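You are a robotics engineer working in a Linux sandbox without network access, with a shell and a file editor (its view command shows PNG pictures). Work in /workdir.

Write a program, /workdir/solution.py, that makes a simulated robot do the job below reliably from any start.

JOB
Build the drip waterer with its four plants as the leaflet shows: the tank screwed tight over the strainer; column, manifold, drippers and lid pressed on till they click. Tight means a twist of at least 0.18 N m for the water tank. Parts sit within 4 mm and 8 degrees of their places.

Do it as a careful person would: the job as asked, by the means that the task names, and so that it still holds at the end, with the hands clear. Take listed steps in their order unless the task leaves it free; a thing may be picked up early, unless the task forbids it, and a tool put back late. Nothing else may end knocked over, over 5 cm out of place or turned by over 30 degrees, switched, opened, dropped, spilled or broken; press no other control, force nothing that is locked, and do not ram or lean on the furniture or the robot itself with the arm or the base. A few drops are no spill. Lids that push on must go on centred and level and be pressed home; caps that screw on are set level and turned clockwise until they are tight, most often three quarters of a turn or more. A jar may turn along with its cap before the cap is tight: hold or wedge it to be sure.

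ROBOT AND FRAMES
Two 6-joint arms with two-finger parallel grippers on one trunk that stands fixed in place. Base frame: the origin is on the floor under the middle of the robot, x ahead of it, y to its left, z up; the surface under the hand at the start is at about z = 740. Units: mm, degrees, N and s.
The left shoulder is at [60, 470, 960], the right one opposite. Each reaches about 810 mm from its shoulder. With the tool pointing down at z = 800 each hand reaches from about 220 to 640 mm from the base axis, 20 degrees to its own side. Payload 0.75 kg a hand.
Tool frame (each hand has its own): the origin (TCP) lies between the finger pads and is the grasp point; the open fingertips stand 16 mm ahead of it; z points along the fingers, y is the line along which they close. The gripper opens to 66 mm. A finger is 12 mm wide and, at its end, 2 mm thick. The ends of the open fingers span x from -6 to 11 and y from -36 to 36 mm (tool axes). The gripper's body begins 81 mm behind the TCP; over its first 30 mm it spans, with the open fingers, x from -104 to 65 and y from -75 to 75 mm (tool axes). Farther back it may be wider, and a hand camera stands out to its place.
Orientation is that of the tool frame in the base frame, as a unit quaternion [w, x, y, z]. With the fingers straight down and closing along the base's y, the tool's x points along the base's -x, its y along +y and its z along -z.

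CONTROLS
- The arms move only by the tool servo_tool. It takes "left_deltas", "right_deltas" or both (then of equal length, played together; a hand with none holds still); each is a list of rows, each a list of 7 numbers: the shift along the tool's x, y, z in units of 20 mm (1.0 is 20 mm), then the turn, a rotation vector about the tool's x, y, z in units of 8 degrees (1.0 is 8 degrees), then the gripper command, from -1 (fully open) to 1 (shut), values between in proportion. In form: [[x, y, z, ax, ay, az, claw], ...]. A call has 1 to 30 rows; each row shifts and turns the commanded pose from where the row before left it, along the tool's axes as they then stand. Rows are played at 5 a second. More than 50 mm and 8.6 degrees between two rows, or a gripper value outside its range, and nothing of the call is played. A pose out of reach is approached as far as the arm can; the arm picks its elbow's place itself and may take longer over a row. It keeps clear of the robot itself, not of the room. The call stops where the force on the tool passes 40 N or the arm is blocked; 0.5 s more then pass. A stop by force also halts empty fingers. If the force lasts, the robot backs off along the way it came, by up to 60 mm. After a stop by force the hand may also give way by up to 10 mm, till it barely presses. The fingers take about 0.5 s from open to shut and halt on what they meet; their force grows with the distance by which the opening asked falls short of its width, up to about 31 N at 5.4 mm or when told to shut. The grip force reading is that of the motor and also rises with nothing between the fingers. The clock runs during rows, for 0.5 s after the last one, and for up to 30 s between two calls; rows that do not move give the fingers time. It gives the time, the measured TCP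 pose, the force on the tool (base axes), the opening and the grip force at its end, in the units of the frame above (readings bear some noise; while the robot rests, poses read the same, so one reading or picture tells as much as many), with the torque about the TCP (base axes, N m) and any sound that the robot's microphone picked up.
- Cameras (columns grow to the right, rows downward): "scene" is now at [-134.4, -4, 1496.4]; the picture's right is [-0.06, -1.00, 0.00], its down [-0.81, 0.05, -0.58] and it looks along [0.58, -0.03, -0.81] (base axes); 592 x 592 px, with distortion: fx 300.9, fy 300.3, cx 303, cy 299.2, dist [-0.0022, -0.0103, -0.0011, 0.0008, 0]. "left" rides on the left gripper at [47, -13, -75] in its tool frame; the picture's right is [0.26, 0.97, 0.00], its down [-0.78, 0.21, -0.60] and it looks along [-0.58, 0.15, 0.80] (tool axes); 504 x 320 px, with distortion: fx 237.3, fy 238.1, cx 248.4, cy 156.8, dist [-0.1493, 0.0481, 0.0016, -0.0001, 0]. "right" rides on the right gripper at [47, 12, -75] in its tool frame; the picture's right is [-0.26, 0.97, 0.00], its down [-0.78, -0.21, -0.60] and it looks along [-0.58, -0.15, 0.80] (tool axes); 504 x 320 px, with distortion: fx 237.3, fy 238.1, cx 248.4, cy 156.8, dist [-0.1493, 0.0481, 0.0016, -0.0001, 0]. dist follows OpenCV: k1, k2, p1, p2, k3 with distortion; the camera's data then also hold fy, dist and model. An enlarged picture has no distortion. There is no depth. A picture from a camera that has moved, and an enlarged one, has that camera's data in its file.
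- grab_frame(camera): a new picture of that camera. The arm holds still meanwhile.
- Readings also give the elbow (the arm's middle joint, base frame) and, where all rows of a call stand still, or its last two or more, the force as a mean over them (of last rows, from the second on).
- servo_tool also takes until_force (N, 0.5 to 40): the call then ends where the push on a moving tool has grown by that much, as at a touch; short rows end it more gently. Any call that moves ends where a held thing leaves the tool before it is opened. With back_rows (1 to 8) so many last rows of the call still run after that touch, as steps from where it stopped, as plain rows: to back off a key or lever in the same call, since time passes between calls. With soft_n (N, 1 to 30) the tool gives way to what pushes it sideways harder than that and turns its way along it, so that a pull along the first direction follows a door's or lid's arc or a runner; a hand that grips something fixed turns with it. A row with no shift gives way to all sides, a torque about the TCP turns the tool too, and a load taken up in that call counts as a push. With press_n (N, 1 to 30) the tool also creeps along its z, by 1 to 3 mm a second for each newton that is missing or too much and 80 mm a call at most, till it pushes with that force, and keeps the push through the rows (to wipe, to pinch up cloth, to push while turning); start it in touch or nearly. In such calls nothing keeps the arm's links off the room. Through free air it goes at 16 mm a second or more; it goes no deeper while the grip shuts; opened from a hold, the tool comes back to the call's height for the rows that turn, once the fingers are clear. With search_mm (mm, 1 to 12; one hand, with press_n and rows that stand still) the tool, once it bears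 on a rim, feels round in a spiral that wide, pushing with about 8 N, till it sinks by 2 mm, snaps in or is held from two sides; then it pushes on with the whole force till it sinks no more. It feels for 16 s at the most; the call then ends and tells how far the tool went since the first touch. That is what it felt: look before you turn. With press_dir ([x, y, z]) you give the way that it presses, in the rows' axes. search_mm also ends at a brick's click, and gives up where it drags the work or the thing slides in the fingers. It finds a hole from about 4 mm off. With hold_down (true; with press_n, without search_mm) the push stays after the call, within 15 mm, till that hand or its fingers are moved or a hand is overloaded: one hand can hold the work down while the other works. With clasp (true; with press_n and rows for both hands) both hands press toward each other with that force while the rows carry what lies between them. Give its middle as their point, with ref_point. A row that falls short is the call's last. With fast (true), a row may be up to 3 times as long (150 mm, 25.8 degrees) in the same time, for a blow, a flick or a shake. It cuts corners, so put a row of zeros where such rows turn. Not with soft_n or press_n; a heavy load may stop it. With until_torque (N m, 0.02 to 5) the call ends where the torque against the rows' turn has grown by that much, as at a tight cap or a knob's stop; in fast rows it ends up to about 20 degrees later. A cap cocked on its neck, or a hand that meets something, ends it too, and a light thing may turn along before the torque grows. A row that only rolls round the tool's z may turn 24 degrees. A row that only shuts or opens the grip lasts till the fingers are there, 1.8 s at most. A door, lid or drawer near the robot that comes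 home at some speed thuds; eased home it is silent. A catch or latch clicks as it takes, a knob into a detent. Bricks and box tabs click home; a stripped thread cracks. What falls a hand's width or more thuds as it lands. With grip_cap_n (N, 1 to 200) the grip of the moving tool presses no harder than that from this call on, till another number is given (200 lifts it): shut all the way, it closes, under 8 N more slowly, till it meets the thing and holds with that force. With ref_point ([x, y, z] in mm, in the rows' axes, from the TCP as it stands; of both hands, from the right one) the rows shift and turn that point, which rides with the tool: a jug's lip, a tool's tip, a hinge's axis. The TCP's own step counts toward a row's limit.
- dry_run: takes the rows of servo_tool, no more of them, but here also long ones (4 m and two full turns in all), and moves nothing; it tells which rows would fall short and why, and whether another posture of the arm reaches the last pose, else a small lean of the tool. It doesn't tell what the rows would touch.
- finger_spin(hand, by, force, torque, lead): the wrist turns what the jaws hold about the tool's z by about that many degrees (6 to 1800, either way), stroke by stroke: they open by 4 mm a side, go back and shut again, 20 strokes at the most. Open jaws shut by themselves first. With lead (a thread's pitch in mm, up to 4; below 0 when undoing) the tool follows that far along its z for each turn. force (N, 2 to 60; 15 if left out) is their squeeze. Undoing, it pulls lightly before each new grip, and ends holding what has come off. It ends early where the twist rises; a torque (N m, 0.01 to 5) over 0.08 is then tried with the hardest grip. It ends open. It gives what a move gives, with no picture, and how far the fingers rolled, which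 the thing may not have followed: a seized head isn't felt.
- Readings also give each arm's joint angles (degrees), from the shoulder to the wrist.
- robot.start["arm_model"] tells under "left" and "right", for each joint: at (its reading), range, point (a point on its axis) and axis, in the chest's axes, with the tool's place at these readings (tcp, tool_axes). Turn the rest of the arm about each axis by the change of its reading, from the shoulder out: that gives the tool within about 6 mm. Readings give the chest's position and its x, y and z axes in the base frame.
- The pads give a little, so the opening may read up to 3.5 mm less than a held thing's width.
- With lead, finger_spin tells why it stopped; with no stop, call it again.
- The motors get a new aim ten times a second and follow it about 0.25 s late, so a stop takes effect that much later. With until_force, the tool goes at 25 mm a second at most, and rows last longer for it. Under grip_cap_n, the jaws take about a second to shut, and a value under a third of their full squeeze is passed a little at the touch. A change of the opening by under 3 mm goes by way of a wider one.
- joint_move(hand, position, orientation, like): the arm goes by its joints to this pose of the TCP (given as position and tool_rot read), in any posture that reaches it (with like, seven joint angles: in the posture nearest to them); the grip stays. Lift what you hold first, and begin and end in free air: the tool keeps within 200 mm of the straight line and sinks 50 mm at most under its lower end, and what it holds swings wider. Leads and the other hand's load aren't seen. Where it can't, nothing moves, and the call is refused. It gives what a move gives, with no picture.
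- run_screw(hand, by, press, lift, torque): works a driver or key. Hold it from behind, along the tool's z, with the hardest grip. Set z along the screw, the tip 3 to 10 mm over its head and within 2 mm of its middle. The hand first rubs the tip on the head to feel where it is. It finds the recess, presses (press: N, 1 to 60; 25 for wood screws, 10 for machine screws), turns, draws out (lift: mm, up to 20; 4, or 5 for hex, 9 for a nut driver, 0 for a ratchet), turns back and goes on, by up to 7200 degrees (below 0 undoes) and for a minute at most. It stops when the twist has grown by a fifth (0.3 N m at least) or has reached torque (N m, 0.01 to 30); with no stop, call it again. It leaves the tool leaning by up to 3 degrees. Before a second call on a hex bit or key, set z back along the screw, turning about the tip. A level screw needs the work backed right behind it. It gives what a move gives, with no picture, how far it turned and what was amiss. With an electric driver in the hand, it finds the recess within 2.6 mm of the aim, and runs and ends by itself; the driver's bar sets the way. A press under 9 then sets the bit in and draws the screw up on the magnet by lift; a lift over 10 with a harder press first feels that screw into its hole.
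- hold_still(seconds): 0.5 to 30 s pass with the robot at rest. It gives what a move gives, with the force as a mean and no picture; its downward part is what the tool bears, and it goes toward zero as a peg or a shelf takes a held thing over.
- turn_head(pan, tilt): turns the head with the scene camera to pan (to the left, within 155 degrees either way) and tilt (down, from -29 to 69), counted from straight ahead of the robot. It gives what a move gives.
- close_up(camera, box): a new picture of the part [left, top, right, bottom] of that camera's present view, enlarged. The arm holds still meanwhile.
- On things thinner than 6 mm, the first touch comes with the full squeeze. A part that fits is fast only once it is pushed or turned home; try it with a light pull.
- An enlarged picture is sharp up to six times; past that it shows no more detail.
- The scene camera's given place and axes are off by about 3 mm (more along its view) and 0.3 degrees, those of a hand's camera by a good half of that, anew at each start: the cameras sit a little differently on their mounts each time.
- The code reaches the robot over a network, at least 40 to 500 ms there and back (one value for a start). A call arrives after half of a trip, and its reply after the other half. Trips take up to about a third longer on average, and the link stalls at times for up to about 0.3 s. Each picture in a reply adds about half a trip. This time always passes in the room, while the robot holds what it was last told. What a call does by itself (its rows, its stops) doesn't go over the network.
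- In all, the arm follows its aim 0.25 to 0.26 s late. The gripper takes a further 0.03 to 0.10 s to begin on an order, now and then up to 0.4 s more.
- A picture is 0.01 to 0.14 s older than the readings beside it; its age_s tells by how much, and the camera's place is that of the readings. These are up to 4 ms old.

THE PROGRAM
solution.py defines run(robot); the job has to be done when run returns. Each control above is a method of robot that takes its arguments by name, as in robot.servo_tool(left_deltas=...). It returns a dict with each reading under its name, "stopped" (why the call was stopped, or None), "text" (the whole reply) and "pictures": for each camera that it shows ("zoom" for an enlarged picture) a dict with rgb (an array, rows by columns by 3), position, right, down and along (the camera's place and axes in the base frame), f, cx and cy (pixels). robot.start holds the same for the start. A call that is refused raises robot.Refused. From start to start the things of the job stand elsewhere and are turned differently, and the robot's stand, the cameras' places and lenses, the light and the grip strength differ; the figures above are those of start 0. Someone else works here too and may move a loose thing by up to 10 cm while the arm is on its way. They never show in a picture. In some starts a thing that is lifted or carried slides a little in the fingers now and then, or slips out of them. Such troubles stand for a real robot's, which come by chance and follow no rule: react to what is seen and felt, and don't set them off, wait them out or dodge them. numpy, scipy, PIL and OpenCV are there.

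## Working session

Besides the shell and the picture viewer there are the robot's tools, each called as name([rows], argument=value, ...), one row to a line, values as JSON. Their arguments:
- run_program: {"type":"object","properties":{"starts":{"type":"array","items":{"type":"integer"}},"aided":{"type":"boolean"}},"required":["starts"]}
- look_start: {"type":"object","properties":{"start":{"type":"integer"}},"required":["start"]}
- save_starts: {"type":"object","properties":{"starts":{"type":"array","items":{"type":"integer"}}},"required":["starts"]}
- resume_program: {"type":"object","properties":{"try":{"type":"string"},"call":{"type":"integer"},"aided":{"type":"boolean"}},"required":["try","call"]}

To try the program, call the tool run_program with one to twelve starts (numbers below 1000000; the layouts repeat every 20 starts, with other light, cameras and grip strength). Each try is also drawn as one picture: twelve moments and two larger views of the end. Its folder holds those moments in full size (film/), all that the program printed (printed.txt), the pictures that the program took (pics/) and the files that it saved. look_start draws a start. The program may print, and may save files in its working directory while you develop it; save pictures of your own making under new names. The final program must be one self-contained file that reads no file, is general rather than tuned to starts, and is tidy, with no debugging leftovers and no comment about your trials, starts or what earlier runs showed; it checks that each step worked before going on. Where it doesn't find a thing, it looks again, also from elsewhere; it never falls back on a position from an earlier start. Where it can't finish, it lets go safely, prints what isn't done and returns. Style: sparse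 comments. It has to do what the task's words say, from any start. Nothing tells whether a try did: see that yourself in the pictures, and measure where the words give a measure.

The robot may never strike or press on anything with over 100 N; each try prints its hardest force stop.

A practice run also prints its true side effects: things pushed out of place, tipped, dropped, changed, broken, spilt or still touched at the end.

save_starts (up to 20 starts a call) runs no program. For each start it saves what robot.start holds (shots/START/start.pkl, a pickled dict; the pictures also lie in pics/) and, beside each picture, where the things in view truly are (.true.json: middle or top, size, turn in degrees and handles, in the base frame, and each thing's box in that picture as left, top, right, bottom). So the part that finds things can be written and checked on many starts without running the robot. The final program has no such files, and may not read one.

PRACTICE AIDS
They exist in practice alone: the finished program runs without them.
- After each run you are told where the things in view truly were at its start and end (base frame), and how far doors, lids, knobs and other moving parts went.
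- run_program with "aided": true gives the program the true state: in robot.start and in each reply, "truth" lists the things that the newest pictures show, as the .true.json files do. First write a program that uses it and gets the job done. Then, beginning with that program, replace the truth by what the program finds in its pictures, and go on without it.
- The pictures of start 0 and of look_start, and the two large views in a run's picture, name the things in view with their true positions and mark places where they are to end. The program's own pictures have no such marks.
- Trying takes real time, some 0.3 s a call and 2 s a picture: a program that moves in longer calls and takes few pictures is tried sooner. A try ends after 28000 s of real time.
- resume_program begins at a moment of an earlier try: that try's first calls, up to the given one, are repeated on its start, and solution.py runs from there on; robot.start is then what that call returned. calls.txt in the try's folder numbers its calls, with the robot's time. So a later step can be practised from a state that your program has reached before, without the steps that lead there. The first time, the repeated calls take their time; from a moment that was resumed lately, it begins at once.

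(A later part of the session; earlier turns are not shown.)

```bash
cd /workdir && cat src/d_vision.py src/c_parts.py
```

```text
# ------------------------------------------------------------------ vision

class Body:
    """A rigid thing whose pose is given in its parent's frame, or in the base frame."""

    def __init__(self, name, shape=None, local=None, parent=None):
        self.name, self.shape, self.parent = name, shape, parent
        self.local = np.eye(4) if local is None else local
        self.halo = -0.15

    @property
    def pose(self):
        return self.local if self.parent is None else self.parent.pose @ self.local

    @property
    def at(self):
        return self.pose[:3, 3].copy()

    def attach(self, parent):
        T = self.pose
        self.parent, self.local = parent, T if parent is None else inverse(parent.pose) @ T

    def rides_on(self, other):
        return self is other or (self.parent is not None and self.parent.rides_on(other))


def ramp(x, zero, one):
    return np.clip((x - zero) / (one - zero), 0, 1)


def tint_maps(rgb):
    """How well each pixel fits each tint, from 0 to 1."""
    r, g, b = np.moveaxis(np.log(rgb + 6), 2, 0)
    u, v, light = r - g, b - g, rgb.max(2)
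    neutral = ramp(abs(u), 0.38, 0.22) * ramp(v, -0.55, -0.3) * ramp(v, 0.45, 0.3)
    maps = {
        ANY: np.ones_like(u),
        GREEN: ramp(u, -0.05, -0.22) * ramp(v, 0.12, -0.02) * ramp(v - u, -0.45, -0.2),
        GREY: neutral * ramp(light, 30, 55),
        WHITE: ramp(abs(u), 0.45, 0.3) * ramp(v, -0.7, -0.45) * ramp(light, 45, 80),
        BLACK: ramp(light, 115, 80) * ramp(abs(u), 0.45, 0.28) * ramp(v, -0.65, -0.4),
        RED: ramp(u, 0.55, 0.8) * ramp(v, -0.7, -0.45),
        YELLOW: ramp(v, -0.75, -1.05) * ramp(u, -0.1, 0.05) * ramp(u, 0.55, 0.42) * ramp(light, 50, 80),
        BLUE: ramp(v - u, 0.25, 0.5) * ramp(v, -0.05, 0.1),
        WOOD: ramp(u - v, 0.15, 0.3) * ramp(u, 0.7, 0.55) * ramp(u, -0.05, 0.05),
        LEAF: ramp(u, -0.05, -0.2) * ramp(v - u, -0.2, -0.4),
    }
    return np.array([maps[k] for k in range(len(maps))], np.float32)


class View:
    """One undistorted picture of a camera, with the robot's limbs that may screen things in it."""

    BINS = 8

    def __init__(self, camera, picture, screens):
        self.camera, self.screens, self.f = camera, screens, picture["f"]
        self.centre = np.array([picture["cx"], picture["cy"]], float)
        raw = np.asarray(picture["rgb"], np.float32)
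        self.rgb = cv2.GaussianBlur(raw, (0, 0), 0.8)
        self.size = np.array(raw.shape[1::-1])
        self.beside = np.array([cv2.dilate(t, np.ones((5, 5))) for t in tint_maps(self.rgb)])
        smooth = cv2.GaussianBlur(raw, (0, 0), 1.2)
        gx, gy = (cv2.Sobel(smooth, -1, i, 1 - i, scale=1 / 8) for i in (1, 0))
        xx, xy, yy = (gx * gx).mean(2), (gx * gy).mean(2), (gy * gy).mean(2)
        self.floor = 0.5 + 0.008 * smooth.mean(2) + np.sqrt(np.percentile(xx + yy, 25))
        oriented = []
        for a in np.arange(self.BINS) * np.pi / self.BINS:
            across = np.maximum(np.cos(a) ** 2 * xx + np.sin(2 * a) * xy + np.sin(a) ** 2 * yy, 0)
            slope = np.maximum(np.sqrt(across) - 1.5 * np.sqrt(np.maximum(xx + yy - across, 0)), 0)
            oriented.append(slope ** 2 / (slope ** 2 + self.floor ** 2))
        self.oriented = np.array(oriented, np.float32)
        self.unclaimed, self.blurred = self.beside.copy(), {}

    def freeze(self):
        """Keeps the view true when the robot moves on."""
        self.camera, *self.screens = [Body(b.name, b.shape, b.pose) for b in [self.camera] + self.screens]
        return self

    def project(self, points):
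        p = apply(inverse(self.camera.pose), points)
        return self.centre + self.f * p[..., :2] / np.maximum(p[..., 2:], 1e-3)

    def on_level(self, pixel, z):
        T = self.camera.pose
        ray = T[:3, :3] @ np.r_[(pixel - self.centre) / self.f, 1]
        return T[:3, 3] + ray * (z - T[2, 3]) / ray[2]

    def coarse(self, level):
        """Edge and tint maps, each pixel standing for 2**level pixels."""
        if level not in self.blurred:
            k = 2 ** level

            def shrink(m):
                wide = cv2.dilate(m, np.ones((k | 1, k | 1)))
                return cv2.blur(wide, (2 * k + 1, 2 * k + 1))[::k, ::k]
            self.blurred[level] = [np.array([shrink(m) for m in maps]) for maps in (self.oriented, self.unclaimed)]
        return self.blurred[level]

    def shows(self, tint, point):
        tints = self.coarse(3)[1][tint]
        col, row = np.clip(np.rint(self.project(point) / 8), 0, np.array(tints.shape[::-1]) - 1).astype(int)
        return tints[row, col]

    def blank(self, part):
        """Takes a known part's colours out of the searches, so that no other is mistaken for it."""
        mask = np.zeros(self.size[::-1], np.uint8)
        for *_, vertices in part.shape.solids:
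            points = apply(part.pose, vertices)
            if apply(inverse(self.camera.pose), points)[:, 2].min() > 20:
                cv2.fillConvexPoly(mask, cv2.convexHull(self.project(points).astype(np.int32)), 1)
        for tint in ({int(edge[0, 6]) for edge in part.shape.edges} | {GREY, WHITE}) - {ANY}:
            self.unclaimed[tint] *= 1 - cv2.dilate(mask, np.ones((7, 7)))
        self.blurred = {}

    def scan(self, shape, T, shifts):
        """How well the shape fits the picture at each shift of the pose T."""
        trace = Trace(self, [Body("", shape, T)], [])
        trace.take(trace.rows[::len(trace.rows) // 90 + 1])
        along = self.project(trace.points(0.1)) - self.project(trace.points())
        bins = np.rint(np.arctan2(along[:, 0], -along[:, 1]) * self.BINS / np.pi).astype(int) % self.BINS
        back = inverse(self.camera.pose)
        points, moves = apply(back, trace.points()), shifts @ back[:3, :3].T

        def rate(moves, some, level, plain):
            p = (points[some] + moves[:, None]).astype(np.float32)
            edges, tints = self.coarse(level)
            at = ((self.centre + self.f * p[..., :2] / p[..., 2:].clip(1)) / 2 ** level + 0.5).astype(np.int32)
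            inside = ((at >= 0) & (at < edges.shape[:0:-1])).all(2)
            col, row = at[..., 0] * inside, at[..., 1] * inside
            match = plain + (1 - plain) * edges[bins[some], row, col]
            return (match * tints[trace.tints[some], row, col] * inside).mean(1)

        scores, tinted = np.zeros(len(shifts)), np.flatnonzero(trace.tints != ANY)
        if len(tinted):
            likely = rate(moves, tinted[::len(tinted) // 10 + 1], 2, 1.0) > 0.4
            scores[likely] = rate(moves[likely], slice(None), 1, 0.15)
        return scores

    def nearest_edges(self, pixels, normals, tints, reach):
        """Offset along each normal to the likeliest edge, and how much to trust it."""
        steps = np.arange(-np.ceil(reach) - 1.5, np.ceil(reach) + 1.6, 0.5)
        line = pixels[:, None] + steps[None, :, None] * normals[:, None]
        sideways = (normals[:, ::-1] * [-1, 1])[:, None]
        rows = [cv2.remap(self.rgb, (line + k * sideways).astype(np.float32), None, cv2.INTER_LINEAR,
                          borderMode=cv2.BORDER_REPLICATE) for k in (-1.5, 0, 1.5)]
        profile = sum(rows) / 3
        slope = np.sqrt(((profile[:, 2:] - profile[:, :-2]) ** 2).mean(2))
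        askew = np.sqrt(((rows[2] - rows[0])[:, 2:-2] ** 2).mean(2)) / 3
        before, here, after = slope[:, :-2], slope[:, 1:-1], slope[:, 2:]
        col, row = np.moveaxis(np.clip(np.rint(line[:, 2:-2]), 0, self.size - 1).astype(int), 2, 0)
        trust = (ramp(here / self.floor[row, col], 0.5, 1.6) * ramp(askew / (here + 1e-6), 0.7, 0.35)
                 * self.beside[tints[:, None], row, col] * ((here >= before) & (here > after)))
        offset = steps[2:-2] + 0.25 * np.clip((after - before) / np.maximum(2 * here - before - after, 1e-6), -1, 1)
        best = np.argmax(trust * here ** 0.25 * np.exp(-(offset / reach) ** 2 * 2), axis=1)
        index = np.arange(len(best))
        return offset[index, best], trust[index, best]


class Trace:
    """The visible edge points of some bodies in one view."""

    def __init__(self, view, bodies, screens):
        self.view, self.bodies = view, bodies
        eye, rows = view.camera.at, []
        for k, body in enumerate(bodies):
            s = body.shape.samples(apply(inverse(body.pose), eye))
            a, b = (view.project(apply(body.pose, s[:, :3] + d * s[:, 3:6])) for d in (0, EDGE_STEP))
            keep = (np.arange(len(s)) * 0.618034) % 1 < np.linalg.norm(b - a, axis=1) / 4
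            keep &= ((a > 4) & (a < view.size - 5)).all(1)
            rows.append(np.c_[s[keep], np.full(keep.sum(), k)])
        self.take(np.concatenate(rows))
        points, hidden = self.points(), np.zeros(len(self.rows), bool)
        for body in set(bodies) | set(screens):
            back = inverse(body.pose)
            hidden |= body.shape.hides(apply(back, eye), apply(back, points), body.halo)
        self.take(self.rows[~hidden])

    def take(self, rows):
        self.rows, self.tints, self.owner = rows, rows[:, 6].astype(int), rows[:, 7].astype(int)

    def points(self, ahead=0.0):
        T = np.array([b.pose for b in self.bodies])[self.owner]
        return np.einsum("nij,nj->ni", T[:, :3, :3], self.rows[:, :3] + ahead * self.rows[:, 3:6]) + T[:, :3, 3]

    def linearise(self, free):
        """Pixels, edge normals, and the pixels' rates of change with the free bodies' twists."""
        view, points = self.view, self.points()
        pixels = view.project(points)
        normals = unit(view.project(self.points(0.1)) - pixels)[:, ::-1] * [-1, 1]
        axes = view.camera.pose[:3, :3]
        p = (points - view.camera.at) @ axes
        rate = view.f / p[:, 2, None, None] * (axes.T[:2] - (p[:, :2] / p[:, 2:])[:, :, None] * axes[:, 2])
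        blocks = []
        for body in free:
            sign = np.array([b.rides_on(body) for b in self.bodies], float) - view.camera.rides_on(body)
            frame = np.eye(3) if body.parent is None else body.parent.pose[:3, :3]
            turn = np.cross((points - body.at)[:, None], rate)
            blocks.append(np.concatenate([rate @ frame, turn @ frame], 2) * sign[self.owner, None, None])
        return pixels, normals, np.concatenate(blocks, 2)


class Fit:
    """Moves the free bodies, within their covariances, till their edges lie on the pictures' edges."""

    NOISE = 1.5

    def __init__(self, sights, free, screens=(), search=True):
        self.sights, self.free, self.screens = sights, list(free), list(screens)
        self.origin = [b.local.copy() for b in self.free]
        roots = []
        for k, body in enumerate(self.free):
            w, v = np.linalg.eigh(free[body])
            block = np.zeros((6 * len(free), 6))
            block[6 * k:6 * k + 6] = v * np.sqrt(np.maximum(w, 0))
            roots.append(block[:, w > 1e-12])
        self.root = np.concatenate(roots, 1)
        self.x = np.zeros(self.root.shape[1])
        starts = [self.x] + (self.search() if search else [])
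        ends = [(self.refine(x), self.x) for x in starts]
        self.score = self.refine(max(ends, key=lambda e: e[0])[1], (2, 1.5))

    def place(self, x):
        self.x = x
        for body, T, twist in zip(self.free, self.origin, (self.root @ x).reshape(-1, 6)):
            body.local = nudged(T, twist)

    def undo(self):
        self.place(0 * self.x)

    def traces(self):
        found = [Trace(view, bodies, self.screens + view.screens) for view, bodies in self.sights]
        return [t for t in found if len(t.rows)]

    def search(self, count=500, rounds=7, runs=2):
        """Cross-entropy search on ever finer edge maps."""
        rng, tables, found = np.random.default_rng(0), [], []
        for t in self.traces():
            share = np.minimum(1, 110 / np.bincount(t.owner).clip(1))
            t.take(t.rows[rng.random(len(t.rows)) < share[t.owner]])
            pixels, normals, rate = t.linearise(self.free)
            bins = np.rint(np.arctan2(normals[:, 1], normals[:, 0]) * View.BINS / np.pi).astype(int) % View.BINS
            tables.append((t, pixels.astype(np.float32), bins, (rate @ self.root).astype(np.float32)))
        for _ in range(runs if tables else 0):
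            mean, cov = self.x, np.eye(len(self.x)) * 1.3
            for _ in range(rounds):
                xs = mean + rng.standard_normal((count, len(mean))) @ np.linalg.cholesky(cov).T
                score = -0.25 * (xs ** 2).sum(1)
                for t, pixels, bins, rate in tables:
                    moves = (rate.reshape(-1, len(mean)) @ xs.T.astype(np.float32)).reshape(-1, 2, count)
                    level = int(np.clip(np.log2(moves.std(2).mean() / 1.5 + 1e-6), 0, 3))
                    edges, tints = t.view.coarse(level)
                    at = ((pixels[:, :, None] + moves) / 2 ** level + 0.5).astype(np.int32)
                    col, row = at[:, 0].clip(0, edges.shape[2] - 1), at[:, 1].clip(0, edges.shape[1] - 1)
                    score += (edges[bins[:, None], row, col] * tints[t.tints[:, None], row, col]).sum(0)
                elite = xs[np.argsort(-score)[:count // 12]]
                mean, cov = elite.mean(0), 0.85 * np.atleast_2d(np.cov(elite.T)) + 0.15 * cov
            found.append(mean)
        return found

    def refine(self, x, reaches=(5, 4, 3, 2.5, 2, 1.5)):
        self.place(x)
        traces = self.traces()
        for reach in reaches:
            self.information = np.zeros((len(self.root),) * 2)
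            pull, self.tally = np.zeros(len(self.root)), []
            for t in traces:
                pixels, normals, rate = t.linearise(self.free)
                offset, trust = t.view.nearest_edges(pixels, normals, t.tints, reach)
                weight = trust * np.maximum(1 - (offset / (reach + 0.5)) ** 2, 0) ** 2
                J = np.einsum("ni,nij->nj", normals, rate) / self.NOISE
                self.information += J.T @ (J * weight[:, None])
                pull += J.T @ (weight * offset) / self.NOISE
                self.tally.append((t, weight))
            stiffness = self.root.T @ self.information @ self.root + np.eye(len(x))
            self.place(self.x + np.linalg.solve(stiffness, self.root.T @ pull - self.x))
        self.posterior = self.root @ np.linalg.solve(stiffness, self.root.T)
        return sum((w - 0.25).sum() for _, w in self.tally) - 0.5 * self.x @ self.x

    def support(self, body=None, view=None):
        """The share of the expected edge points that were found, and how many were expected."""
        weights = [np.zeros(0)]
        for t, weight in self.tally:
            if view in (None, t.view):
                weights += [weight[t.owner == k] for k, b in enumerate(t.bodies) if body in (None, b)]
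        weights = np.concatenate(weights)
        return weights.sum() / max(len(weights), 1), len(weights)

    def misses(self, body):
        """Whether the views should show the body, and do not."""
        share, count = self.support(body)
        return count > 20 and share < 0.32

    def covariance(self, body):
        k = 6 * self.free.index(body)
        return self.posterior[k:k + 6, k:k + 6]


def camera_pose(picture):
    axes = np.array([picture["right"], picture["down"], picture["along"]], float).T
    return pose(picture["position"], Rotation.from_matrix(axes).as_matrix())


def base_shape():
    s = Shape().cone(0, 106, 11.5, 105.3, GREEN, rims=(False, True))
    s.block(12, 17, 34, 17, GREEN).frame(34, 8.1, GREEN)
    for at in compass(70):
        s.cone(12, 24.4, 24, 24.4, GREEN, at).circle(24, 20.2, GREEN, at)
    return s


def column_shape():
    s = Shape().block(0, 6, 3, 8, BLACK).block(3, 8, 18, 8, BLACK, rims=(False, False))
    s.block(18, 10.9, 79.7, 10.9, GREY)
    return s.block(79.7, 8, 89, 8, GREY).block(89, 8, 92, 6, GREY, rims=(False, True))


def pot_shape():
    s = Shape().cone(0, 17.1, 32, 21.6, ANY, rims=(True, False)).cone(32, 23, 41.8, 23, WHITE)
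    return s.circle(41.8, 20.3, WHITE).cone(44, 19, 68, 17)


def manifold_shape():
    s = Shape().block(0, 13.8, 15, 13.8, BLACK, rims=(True, False)).block(15, 21.8, 26.7, 21.8, BLACK)
    for at in compass(51):
        half = (30.8, 9.9) if at[0] else (9.9, 30.8)
        s.block(15.2, half, 26.7, half, BLACK, at)
    for at in compass(70):
        s.circle(26.7, 3.8, BLACK, at)
    return s.cone(26.7, 15.2, 38, 15.2, BLACK, rims=(False, True)).circle(38, 6.8, BLACK)


def dripper_shape():
    s = Shape().cone(0, 1, 8, 3.2, BLACK, rims=(False, False)).cone(8, 3.2, 26, 3.2, BLACK, rims=(False, False))
    return s.cone(26, 7.2, 42, 7.2, RED)


def strainer_shape():
    s = Shape().cone(0, 4.8, 3.6, 6.4, ANY, rims=(True, False)).cone(3.6, 6.4, 16.3, 6.4, ANY, rims=(False, False))
    return s.cone(16.3, 10.4, 19.3, 10.4, YELLOW).cone(19.3, 5.9, 35.7, 5.9, YELLOW)


def tank_shape():
    s = Shape().cone(0, 20.3, 13.4, 20.3, BLUE, rims=(True, False)).cone(13.4, 27, 17.9, 27, BLUE)
    s.circle(17.9, 12.3, BLUE).circle(80, 23.7, BLUE)
    s.cone(74.7, 26.9, 80, 26.9, BLUE, opaque=False)
    return s.cone(17.9, 26.9, 74.7, 26.9, ANY, rims=(False, False), opaque=False)


def lid_shape():
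    s = Shape().cone(0, 19.5, 5, 23.5, BLUE, rims=(True, False)).cone(5, 23.5, 8.7, 23.5, BLUE, rims=(False, False))
    return s.cone(8.7, 27.4, 12.8, 27.4, BLUE).cone(12.8, 8.7, 28.2, 8.7, BLUE)


def pot_board_shape():
    return Shape().block(0, (99.8, 119.8), 8.7, (99.8, 119.8), WOOD).block(8.7, 19.8, 28.5, 19.8, WOOD, (0, -75))


def parts_board_shape():
    s = Shape().block(0, (149.8, 139.8), 8.7, (149.8, 139.8), WOOD)
    return s.block(8.7, (14.8, 124.8), 36.8, (14.8, 124.8), WOOD, (-110, 0))


def finger_outline(gap):
    s = Shape()
    for side in (-1, 1):
        y = side * gap / 2
        s.line([-1.2, y, 15.6], [9.2, y, 15.6], BLACK).line([-1.2, y, 15.6], [-9.2, y, -30], BLACK)
        s.line([9.0, y + side * 0.5, 15.6], [18.2, y + side * 8.5, -20], BLACK)
    return s


@lru_cache(None)
def hand_shape(side, gap):
    s = Shape()
    for sign in (-1, 1):
        for sections in (((16, (-1.5, 9.3), 1), (-35, (-16, 22), 13)), ((-35, (-16, 22), 13), (-81, (-30, 27), 22))):
            s.solid([[x, sign * (gap / 2 + y), z] for z, xs, thick in sections for x in xs for y in (0, thick)])
    s.block(-111, (33, 75), -81, (33, 75)).block(-230, 30, -111, 30)
    s.block(-140, (40, 22), -90, (40, 22), at=(-66, 0))
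    return s.block(-97, (17, 12), -80, (17, 12), at=(48, -14 if side == "left" else 14))


@dataclass(frozen=True, eq=False)
class Kind:
    """Sizes are in the part's own frame, whose origin is the middle of its foot."""

    name: str
    shape: Shape
    places: list         # on the base
    seat: float          # height of the foot when it is home
    stored: float        # height of the foot on its board
    depth: float         # from first entering to home
    width: float         # between the fingers
    grip: float          # height of the grasp
    pinch: tuple         # the point of the tool that holds it there
    leans: range
    top: float
    push: float          # the hardest push that it gets, in N
    square: bool = False

    @property
    def clicks(self):
        return self.push > 10

    @property
    def stands(self):
        return self.stored == BOARD

    def attitudes(self, tilts):
        """Poses about its middle that cover every way to lie with these tilts."""
        step = 260 / np.linalg.norm(self.shape.vertices() - UP * self.top / 2, axis=1).max()
        for tilt in tilts:
            yaws = np.linspace(0, 360, int(360 * np.sin(tilt * DEG) / step) + 1, endpoint=False)
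            spins = np.arange(0, 90, 30 if self is COLUMN else 6) if self.square and tilt != 90 else [0]
            for yaw, spin in product(yaws, spins):
                yield tipped(yaw, tilt) @ upright(-UP * self.top / 2, spin)


TABLE, BOARD = 740.0, 8.7
MIDDLE, PADS, TIPS = [(0, 0)], (2, 0, 3), (6, 0, 12)
FLAT, STEEP = range(45, 66, 5), range(25, 56, 5)
COLUMN = Kind("column", column_shape(), MIDDLE, 16, 10.8, 18, 22, 62, PADS, FLAT, 92, 23, True)
POT = Kind("pot", pot_shape(), compass(70), 12, BOARD, 12, 46, 37, (4, 0, 9), FLAT, 68, 3)
MANIFOLD = Kind("manifold", manifold_shape(), MIDDLE, 95.7, BOARD, 12, 30, 34, TIPS, STEEP, 38, 23, True)
DRIPPER = Kind("dripper", dripper_shape(), compass(70), 96.4, 10.9, 26, 14.4, 34, TIPS, STEEP, 42, 18)
STRAINER = Kind("strainer", strainer_shape(), MIDDLE, 117.7, 20.4, 17, 11.4, 27.5, TIPS, STEEP, 36, 5)
TANK = Kind("tank", tank_shape(), MIDDLE, 122.5, BOARD, 31, 53, 50, PADS, FLAT, 80, 3)
LID = Kind("lid", lid_shape(), MIDDLE, 194.1, BOARD, 9, 17, 21, TIPS, STEEP, 28, 23)
KINDS = (COLUMN, POT, MANIFOLD, DRIPPER, STRAINER, TANK, LID)
BOARDS = (
    (pot_board_shape(), [(COLUMN, (0, -75))] + [(POT, (x, y)) for x in (-50, 50) for y in (0, 80)]),
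    (parts_board_shape(), [(DRIPPER, (-110, y)) for y in (-50, 0, 50, 100)]
     + [(STRAINER, (-110, -100)), (LID, (-20, 100)), (TANK, (100, 100)), (MANIFOLD, (45, -40))]))
```

```bash
cd /workdir && cat src/a_math.py src/b_shapes.py src/e_arm.py
```

```text
"""Builds the drip waterer: column, pots, manifold, drippers, strainer, tank, lid.

Parts and hands are located by fitting edge models to the pictures of the head
and hand cameras; the same fits teach each arm how far it is from its readings.
"""
from contextlib import contextmanager
from dataclasses import dataclass, replace
from functools import cached_property, lru_cache
from itertools import chain, combinations, product, zip_longest

import cv2
import numpy as np
from scipy.spatial import ConvexHull, KDTree
from scipy.spatial.transform import Rotation

UP = np.array([0.0, 0.0, 1.0])
DEG = np.pi / 180


class Trouble(Exception):
    """A step did not work."""


# ---------------------------------------------------------------- geometry

def norm(v):
    return float(np.linalg.norm(v))


def unit(v):
    return v / np.maximum(np.linalg.norm(v, axis=-1, keepdims=True), 1e-9)


def damped(matrix, target, damping):
    return np.linalg.solve(matrix.T @ matrix + damping ** 2 * np.eye(matrix.shape[1]), matrix.T @ target)


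def rot(vector):
    return cv2.Rodrigues(np.array(vector, float))[0]


def rotvec(matrix):
    return Rotation.from_matrix(matrix).as_rotvec()


def pose(position=(0, 0, 0), axes=None):
    T = np.eye(4)
    T[:3, 3] = position
    if axes is not None:
        T[:3, :3] = axes
    return T


def upright(position, yaw=0.0):
    return pose(position, rot(UP * yaw * DEG))


def tipped(yaw, tilt):
    return upright(0, yaw) @ pose(0, rot([0, tilt * DEG, 0]))


def inverse(T):
    return pose(-T[:3, :3].T @ T[:3, 3], T[:3, :3].T)


def apply(T, points):
    return np.asarray(points, float) @ T[:3, :3].T + T[:3, 3]


def shifted(T, by):
    return pose(T[:3, 3] + by, T[:3, :3])


def nudged(T, twist):
    """T shifted, and turned about its own origin, in its parent's axes."""
    return pose(T[:3, 3] + twist[:3], rot(twist[3:]) @ T[:3, :3])


def twist_to(A, B):
    return np.r_[B[:3, 3] - A[:3, 3], rotvec(B[:3, :3] @ A[:3, :3].T)]


def yaw_of(T):
    return np.arctan2(T[1, 0] - T[0, 1], T[0, 0] + T[1, 1]) / DEG


def tilt_of(T):
    return np.arccos(np.clip(T[2, 2], -1, 1)) / DEG


def leaning(heading, lean):
    """Tool axes with the fingers closing level, `lean` degrees from straight down."""
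    return tipped(heading, 180 - lean)[:3, :3]


def spread(x, y, z, rx, ry, rz):
    """Covariance of a twist, from deviations in mm and degrees."""
    return np.diag(np.array([x, y, z, rx * DEG, ry * DEG, rz * DEG]) ** 2)


# ------------------------------------------------------------------ shapes

ANY, GREEN, GREY, WHITE, BLACK, RED, YELLOW, BLUE, WOOD, LEAF = range(10)
EDGE_STEP = 1.0


class Shape:
    """Sample points on a part's edges, and the convex solids that can hide them."""

    def __init__(self):
        self.edges, self.cones, self.solids = [], [], []

    def line(self, a, b, tint):
        self.edges.append(line_samples(np.array(a, float), np.array(b, float), tint))
        return self

    def circle(self, z, r, tint, at=(0, 0)):
        a = np.linspace(0, 2 * np.pi, int(2 * np.pi * r / EDGE_STEP), endpoint=False)
        c, s, o = np.cos(a), np.sin(a), np.zeros_like(a)
        self.edges.append(np.c_[at[0] + r * c, at[1] + r * s, o + z, -s, c, o, o + tint])
        return self

    def frame(self, z, half, tint, at=(0, 0)):
        corners = rectangle(z, half, at)
        for k in range(4):
            self.line(corners[k - 1], corners[k], tint)
        return self

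    def solid(self, vertices, opaque=True):
        vertices = np.array(vertices, float)
        planes = np.unique(ConvexHull(vertices).equations.round(5), axis=0)
        middle = vertices.mean(0)
        radius = np.linalg.norm(vertices - middle, axis=1).max() if opaque else -np.inf
        self.solids.append((planes, middle, radius, vertices))
        return self

    def cone(self, z0, r0, z1, r1, tint=None, at=(0, 0), rims=(True, True), opaque=True):
        self.solid([[at[0] + r * np.cos(t), at[1] + r * np.sin(t), z]
                    for z, r in ((z0, r0), (z1, r1)) for t in np.arange(20) * np.pi / 10], opaque)
        if tint is not None:
            self.cones.append((z0, r0, z1, r1, tint, np.array(at, float)))
            for drawn, z, r in zip(rims, (z0, z1), (r0, r1)):
                if drawn:
                    self.circle(z, r, tint, at)
        return self

    def block(self, z0, half0, z1, half1, tint=None, at=(0, 0), rims=(True, True)):
        low, high = rectangle(z0, half0, at), rectangle(z1, half1, at)
        self.solid(np.r_[low, high])
        if tint is not None:
            for a, b in zip(low, high):
                self.line(a, b, tint)
            for drawn, z, half in zip(rims, (z0, z1), (half0, half1)):
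                if drawn:
                    self.frame(z, half, tint, at)
        return self

    def samples(self, eye):
        """Rows of point, tangent and tint: the edges, and the outlines seen from `eye`."""
        rows = [np.zeros((0, 7))] + self.edges
        for z0, r0, z1, r1, tint, at in self.cones:
            away = eye[:2] - at
            cos = (r0 + (r1 - r0) * (eye[2] - z0) / (z1 - z0)) / max(norm(away), 1e-6)
            if abs(cos) < 0.98:
                for side in (-1, 1):
                    a = np.arctan2(away[1], away[0]) + side * np.arccos(cos)
                    out = np.array([np.cos(a), np.sin(a)])
                    rows.append(line_samples(np.r_[at + r0 * out, z0], np.r_[at + r1 * out, z1], tint))
        return np.concatenate(rows)

    def hides(self, eye, points, grow=-0.15):
        rays = eye - points
        length = np.linalg.norm(rays, axis=1)
        rays, length = rays / length[:, None], length - 15  # the eye may lie within its housing
        hidden = np.zeros(len(points), bool)
        for planes, middle, radius, _ in self.solids:
            along = np.clip(((middle - points) * rays).sum(1), 0, length)
            miss = np.linalg.norm(points + along[:, None] * rays - middle, axis=1)
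            near = np.flatnonzero((miss < radius + grow + 1) & ~hidden)
            if len(near):
                rate = rays[near] @ planes[:, :3].T + 1e-9
                t = (grow - points[near] @ planes[:, :3].T - planes[:, 3]) / rate
                enter = np.where(rate < 0, t, 0).max(1)
                leave = np.minimum(np.where(rate > 0, t, np.inf).min(1), length[near])
                hidden[near] = leave > np.maximum(enter, 0)
        return hidden

    def distance(self, points):
        """A lower bound of each point's distance from the solids; below 0 inside."""
        return np.min([(points @ p[:, :3].T + p[:, 3]).max(1) for p, *_ in self.solids], axis=0)

    def vertices(self):
        return np.concatenate([s[3] for s in self.solids])

    @cached_property
    def cloud(self):
        """Points all over the solids' faces."""
        rng, points = np.random.default_rng(0), [self.vertices()] + [e[::4, :3] for e in self.edges]
        for *_, vertices in self.solids:
            for a, b, c in vertices[ConvexHull(vertices).simplices]:
                points.append(rng.dirichlet([1, 1, 1], round(norm(np.cross(b - a, c - a)) / 60)) @ [a, b, c])
        return np.concatenate(points)


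def line_samples(a, b, tint):
    n = max(1, round(norm(b - a) / EDGE_STEP))
    t = (np.arange(n)[:, None] + 0.5) / n
    return np.c_[a + t * (b - a), np.tile(np.r_[unit(b - a), tint], (n, 1))]


def rectangle(z, half, at):
    a, b = np.broadcast_to(half, 2)
    return np.array([[at[0] + i * a, at[1] + j * b, z] for i, j in ((1, 1), (-1, 1), (-1, -1), (1, -1))], float)


def compass(radius):
    return [(radius, 0), (0, radius), (-radius, 0), (0, -radius)]


# -------------------------------------------------------------------- arms

JOINTS = [0, 1, 3, 4, 5, 6]
OPEN, EMPTY = 66.0, 2.0
LEAST_BEND = 10 * DEG
JOINT_STEP = np.array([8, 8, 9, 12, 9, 12]) * DEG
LEAST_MOVE = np.array([0.025, 0.04, 0.06, 0.15, 0.08, 0.2]) * DEG
STIFFNESS = np.array([1.5, 3.5, 5.5, 1.0, 2.4, 0.4]) / DEG  # N m per radian


class Arm:
    """One soft arm, steered by the true pose of its hand.

    Friction lets each joint rest anywhere in a band round its command, so a joint
    is commanded to the band's edge to move and to its middle to stay.
    """

    def __init__(self, job, side):
        self.job, self.side = job, side
        start = job.robot.start
        model = start["arm_model"][side]
        chest = pose(start["chest position"], Rotation.from_matrix(np.array(start["chest axes"]).T).as_matrix())
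        self.zero = np.array(model["at"])[JOINTS] * DEG
        self.limits = 0.99 * np.array(model["range"])[JOINTS].T * DEG
        self.points = apply(chest, np.array(model["point"])[JOINTS])
        self.axes = unit(np.array(model["axis"])[JOINTS] @ chest[:3, :3].T)
        self.tool = chest @ pose(model["tcp"], Rotation.from_matrix(np.array(model["tool_axes"]).T).as_matrix())
        self.shoulder = self.points[1]
        self.parked = pose([340, self.shoulder[1], 1010], leaning(0, 0))
        self.wrist = apply(inverse(self.tool), self.points[4])
        self.q, self.opening = self.zero, OPEN
        self.errors = np.zeros(self.error_terms(self.q).shape[1])
        self.doubt = np.eye(len(self.errors))
        self.hand = Body(side + " hand")
        self.hand.halo = 0.5
        self.links = [Body("link", Shape().block(-30, 38, 330, 38)) for _ in range(2)]
        self.read(start)
        self.command = self.forward(self.q)[0]
        self.camera = Body(side, None, inverse(self.command) @ camera_pose(start["pictures"][side]), self.hand)
        self.trim = np.zeros((6, 2))
        self.trim_doubt = (0.4 * self.band(self.q)[1][:, None, None]) ** 2 * np.eye(2)
        self.held = None

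    def forward(self, q):
        """Tool pose, Jacobian, and a point on each joint's axis."""
        T, axes, points = np.eye(4), [], []
        for axis, point, angle in zip(self.axes, self.points, q - self.zero):
            axes.append(T[:3, :3] @ axis)
            points.append(apply(T, point))
            R = rot(axis * angle)
            T = T @ pose(point - R @ point, R)
        T, axes, points = T @ self.tool, np.array(axes), np.array(points)
        return T, np.r_[np.cross(axes, T[:3, 3] - points).T, axes.T], points

    def gravity(self, q):
        """Rough torque of the links' weight about each joint, in N m."""
        T, J, p = self.forward(q)
        links = ((1, 8.0, 0.3 * p[1] + 0.7 * p[2]), (2, 3.5, (p[2] + p[3]) / 2),
                 (3, 4.0, (p[3] + p[4]) / 2), (5, 7.0, apply(T, [-10, 0, -110])))
        return sum((J[3:].T * np.cross(middle - p, -weight * UP)).sum(1) * (np.arange(6) <= last)
                   for last, weight, middle in links) / 1000

    def error_terms(self, q):
        """The hand's twist for one deviation of each cause: zeros, sag, scale, tool, mount, lengths, scatter."""
        T, J, p = self.forward(q)
        R, zero, one = T[:3, :3], np.zeros((3, 3)), np.eye(3)
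        return np.hstack([
            J * DEG * [0.5, 1.0, 1.5, 1.5, 2.0, 1.5],
            J * DEG * self.gravity(q) * [0, 0.08, 0.4, 1.5, 1.5, 1.5],
            J * (q - self.zero) * 0.004,
            np.block([[2.0 * R, zero], [zero, DEG * R]]),
            np.block([[3.0 * one, 0.5 * DEG * np.cross(one, T[:3, 3] - p[1]).T], [zero, 0.5 * DEG * one]]),
            np.r_[unit(p[[2, 4]] - p[[1, 2]]).T, zero[:, :2]],
            np.diag([0.4] * 3 + [0.12 * DEG] * 3)])

    def true_pose(self, q):
        return nudged(self.forward(q)[0], self.error_terms(q) @ self.errors)

    def uncertainty(self):
        """Covariance of the hand's pose before a new look, which forgets the last look's scatter."""
        self.doubt[-6:], self.doubt[:, -6:] = 0, 0
        self.doubt[-6:, -6:] = np.eye(6)
        self.errors[-6:] = 0
        self.hand.local = self.true_pose(self.q)
        H = self.error_terms(self.q)
        return H @ self.doubt @ H.T

    def learn(self, prior, posterior):
        """Takes over what a fit found out about the hand's pose."""
        gain = self.doubt @ self.error_terms(self.q).T @ np.linalg.inv(prior)
        self.errors = self.errors + gain @ twist_to(self.true_pose(self.q), self.hand.pose)
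        self.doubt = self.doubt - gain @ (prior - posterior) @ gain.T
        self.doubt += 0.002 * (np.eye(len(self.doubt)) - self.doubt)

    def read(self, reply):
        w, x, y, z = reply[self.side + "_tool_rot"]
        seen = pose(reply[self.side + "_position"], Rotation.from_quat([x, y, z, w]).as_matrix())
        q = np.array(reply[self.side + "_joint angles"])[JOINTS] * DEG
        T, J, joints = self.forward(q)
        weight = np.array([0.01] * 3 + [1.0] * 3)
        self.q = q + np.linalg.lstsq(np.r_[J * weight[:, None], np.eye(6)],
                                     np.r_[twist_to(T, seen) * weight, np.zeros(6)], rcond=None)[0]
        self.gap = reply[self.side + "_finger_gap"]
        self.force = np.array(reply.get(self.side + "_mean force", reply[self.side + "_force"]), float)
        self.torque = np.array(reply[self.side + "_torque"], float)
        self.hand.local, self.hand.shape = self.true_pose(self.q), hand_shape(self.side, round(self.gap))
        for link, a, b in zip(self.links, joints[[1, 2]], joints[[2, 4]]):
            along, across = unit(b - a), J[3:, 1]
            link.local = pose(a, np.c_[np.cross(across, along), across, along])

    def heading_to(self, point):
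        return np.arctan2(point[1] - self.shoulder[1], point[0] - self.shoulder[0]) / DEG

    def stretch(self, T):
        return norm(apply(T, self.wrist) - self.shoulder)

    def posture(self, T):
        """The readings for a tool pose, with the elbow up and the wrist bent forward."""
        upper, fore = self.points[2] - self.shoulder, self.points[4] - self.points[2]
        a, b = norm(upper), norm(fore)

        def angles(v):
            c = min(norm(v), a + b - 0.1)
            rise = np.arctan2(v[2], norm(v[:2])) + np.arccos((a * a + c * c - b * b) / (2 * a * c))
            elbow = np.arccos((c * c - a * a - b * b) / (2 * a * b))
            return np.array([np.arctan2(v[1], v[0]) * self.axes[0, 2], -rise, elbow])

        q = self.zero[:3] + angles(apply(T, self.wrist) - self.shoulder) - angles(upper + fore)
        straight, J, _ = self.forward(np.r_[q, 0, 0, 0])
        roll, pitch, spin = J[3:, 3:].T
        frame = np.c_[roll, pitch, np.cross(roll, pitch)]
        M = frame.T @ T[:3, :3] @ straight[:3, :3].T @ frame
        return np.r_[q, np.arctan2(M[1, 0], -M[2, 0]), np.arccos(np.clip(M[0, 0], -1, 1)),
                     np.arctan2(M[0, 1], M[0, 2]) * (roll @ spin)]

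    def solve(self, T):
        """The joint readings at which the hand truly is at T."""
        q, weight = self.posture(T), np.array([0.005] * 3 + [1.0] * 3)
        for _ in range(3):
            aim = nudged(T, -self.error_terms(q) @ self.errors)
            q = self.posture(aim)
        for _ in range(3):
            now, J, _ = self.forward(q)
            miss = twist_to(now, aim) * weight
            q = q + damped(J * weight[:, None], miss, 0.01)
        if norm(miss) > 0.005:
            raise Trouble(f"the {self.side} arm cannot reach {T[:3, 3].round()}")
        return q

    def band(self, q):
        """Middle and half width of the band in which each joint rests round its command."""
        load = self.gravity(q)
        middle = load * [0, 0.195, 0.11, 0.6, 0.35, 0] * DEG
        half = (np.array([0.14, 0.6, 0.15, 0.18, 0.24, 0.22]) + abs(load) * [0, 0.075, 0.09, 0, 0, 0]) * DEG
        return middle + self.trim[:, 0], np.maximum(half + self.trim[:, 1], 0.2 * half)

    def commanded(self, q, way):
        middle, half = self.band(q)
        return q - middle + way * half

    def rows_to(self, T):
        twist = twist_to(self.command, T)
        n = int(max(norm(twist[:3]) / 48, norm(twist[3:]) / DEG / 8.2)) + 1
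        rows, claw = [], float(np.clip(1 - 2 * self.opening / OPEN, -1, 1))
        for _ in range(n):
            back = self.command[:3, :3].T
            rows.append([*map(float, back @ twist[:3] / n / 20), *map(float, back @ twist[3:] / n / DEG / 8), claw])
            self.command = nudged(self.command, twist / n)
        return rows

    def play(self, commands):
        rows = [row for q in commands for row in self.rows_to(self.forward(q)[0])]
        for k in range(0, len(rows), 30):
            reply = self.job.call("servo_tool", **{self.side + "_deltas": rows[k:k + 30]})
            if reply["stopped"] or "out of reach" in reply["text"]:
                self.resync()
                raise Trouble(f"the {self.side} arm was stopped: {reply['stopped'] or 'out of reach'}")
            if self.held and self.gap < EMPTY:
                raise Trouble(f"the {self.held.name} slipped out")

    def resync(self):
        """Rows are relative to the last command, so give the robot one that is known."""
        q = self.commanded(self.q, 0)
        self.command = T = self.forward(q)[0]
        try:
            self.job.call("joint_move", hand=self.side, position=T[:3, 3].tolist(),
                          orientation=np.roll(Rotation.from_matrix(T[:3, :3]).as_quat(), 1).tolist(),
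                          like=np.insert(q / DEG, 2, 0).tolist())
        except self.job.robot.Refused:
            self.command = self.forward(self.q)[0]

    def follow(self, path, free=True):
        """Takes the joints along a path; in free air, learns where the friction band lies."""
        start, steps = self.q, np.diff([self.q] + path, axis=0)
        ways = np.sign(steps) * (abs(steps).sum(0) > LEAST_MOVE)
        commands = [self.commanded(q, way) for q, way in zip(path, ways)]
        self.play(commands + commands[-1:] * 2 + [self.commanded(path[-1], 0.3 * ways[-1])])
        if free:
            self.learn_band(start, path[-1], ways[-1])

    def learn_band(self, start, aim, way):
        half, far = self.band(aim)[1], min(norm(aim - start) / (30 * DEG), 1)
        stuck = (way * (self.q - start) < 0.02 * DEG)
        miss = np.clip(self.q - aim - 0.04 * DEG * way * stuck, -0.7 * DEG, 0.7 * DEG)
        noise = 0.05 * DEG + (0.05 + 0.1 * far) * half
        noise[[3, 5]] *= 2 / max(abs(np.sin(aim[4])), 0.05)
        for k in range(6):
            self.trim_doubt[k] += (0.012 * DEG + 0.12 * far * half[k]) ** 2 * np.diag([1, 0.4])
            if way[k]:
                h = np.array([1, -way[k]])
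                gain = self.trim_doubt[k] @ h / (h @ self.trim_doubt[k] @ h + noise[k] ** 2)
                self.trim[k] += gain * miss[k]
                self.trim_doubt[k] -= np.outer(gain, h @ self.trim_doubt[k])

    def line(self, start, goal, step):
        """Postures that take the TCP straight to the goal and the wrist round its singular posture."""
        s = np.linspace(0, 1, 400)
        change = goal - start
        squeeze = min(1, 170 * DEG / max(abs(change[3]), 1e-6))
        wrist = (1 - s) * start[4] + s * goal[4] * np.exp(1j * squeeze * change[3])
        dense = start + np.outer(s, change) + np.outer(np.angle(wrist) / squeeze - s * change[3], [0, 0, 0, 1, 0, -1])
        dense[:, 4] = np.maximum(abs(wrist), LEAST_BEND)
        dense = dense.clip(*self.limits)
        here = self.forward(start)[0]
        twist = twist_to(here, self.forward(goal)[0])
        steady = max(norm(twist[:3]) / step, norm(twist[3:]) / DEG / 6.5, 0.1) / len(s)
        rows = np.r_[0, np.maximum((abs(np.diff(dense, axis=0)) / JOINT_STEP).max(1), steady).cumsum()]
        t = np.linspace(0, 1, int(1.3 * rows[-1]) + 2)[1:]
        path = []
        for share in np.interp((0.4 * t + 0.6 * t * t * (3 - 2 * t)) * rows[-1], rows, s):
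            q = np.array([np.interp(share, s, joint) for joint in dense.T])
            for _ in range(5):
                T, J, _ = self.forward(q)
                q[:3] += damped(J[:3, :3], here[:3, 3] + share * twist[:3] - T[:3, 3], 25)
            path.append(q)
        return path

    def path_through(self, poses, step=30.0):
        path = [self.q]
        for T in poses:
            path += self.line(path[-1], self.solve(T), step)
        return path[1:]

    def move(self, *poses, step=30.0, free=True):
        self.follow(self.path_through(poses, step), free)

    def settle(self, T, point=(0, 0, 0), within=0.7, height=3.0, tries=5):
        """Trims the joints till a point of the hand is where T puts it."""
        aim = apply(T, point)
        for _ in range(tries):
            here = self.true_pose(self.q)
            miss, turn = aim - apply(here, point), twist_to(here, T)[3:]
            if norm(turn) > (0.6 + within / 2) * DEG:
                self.move(T, step=10)
            elif norm(miss[:2]) > within or abs(miss[2]) > height:
                miss[2] *= abs(miss[2]) > height / 2
                J = self.forward(self.q)[1]
                rate = J[:3, :3] + np.cross(J[3:, :3].T, here[:3, :3] @ point).T
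                self.follow([self.q + np.r_[0.9 * np.linalg.solve(rate, miss), 0, 0, 0]])
            else:
                return

    def press(self, path, point, force):
        """Follows a path while a point of the hand bears straight down."""
        T, J, _ = self.forward(path[-1])
        push = -force * UP
        torque = J.T @ np.r_[push, np.cross(T[:3, :3] @ point, push)] / 1000
        ways = np.clip(np.diff([self.q] + path, axis=0) / LEAST_MOVE, -1, 1)
        commands = [self.commanded(q, way) + torque / STIFFNESS for q, way in zip(path, ways)]
        self.play(commands + commands[-1:])

    def grip(self, opening, **options):
        self.opening = opening
        self.job.call("servo_tool", **{self.side + "_deltas": self.rows_to(self.command) * 4}, **options)
```

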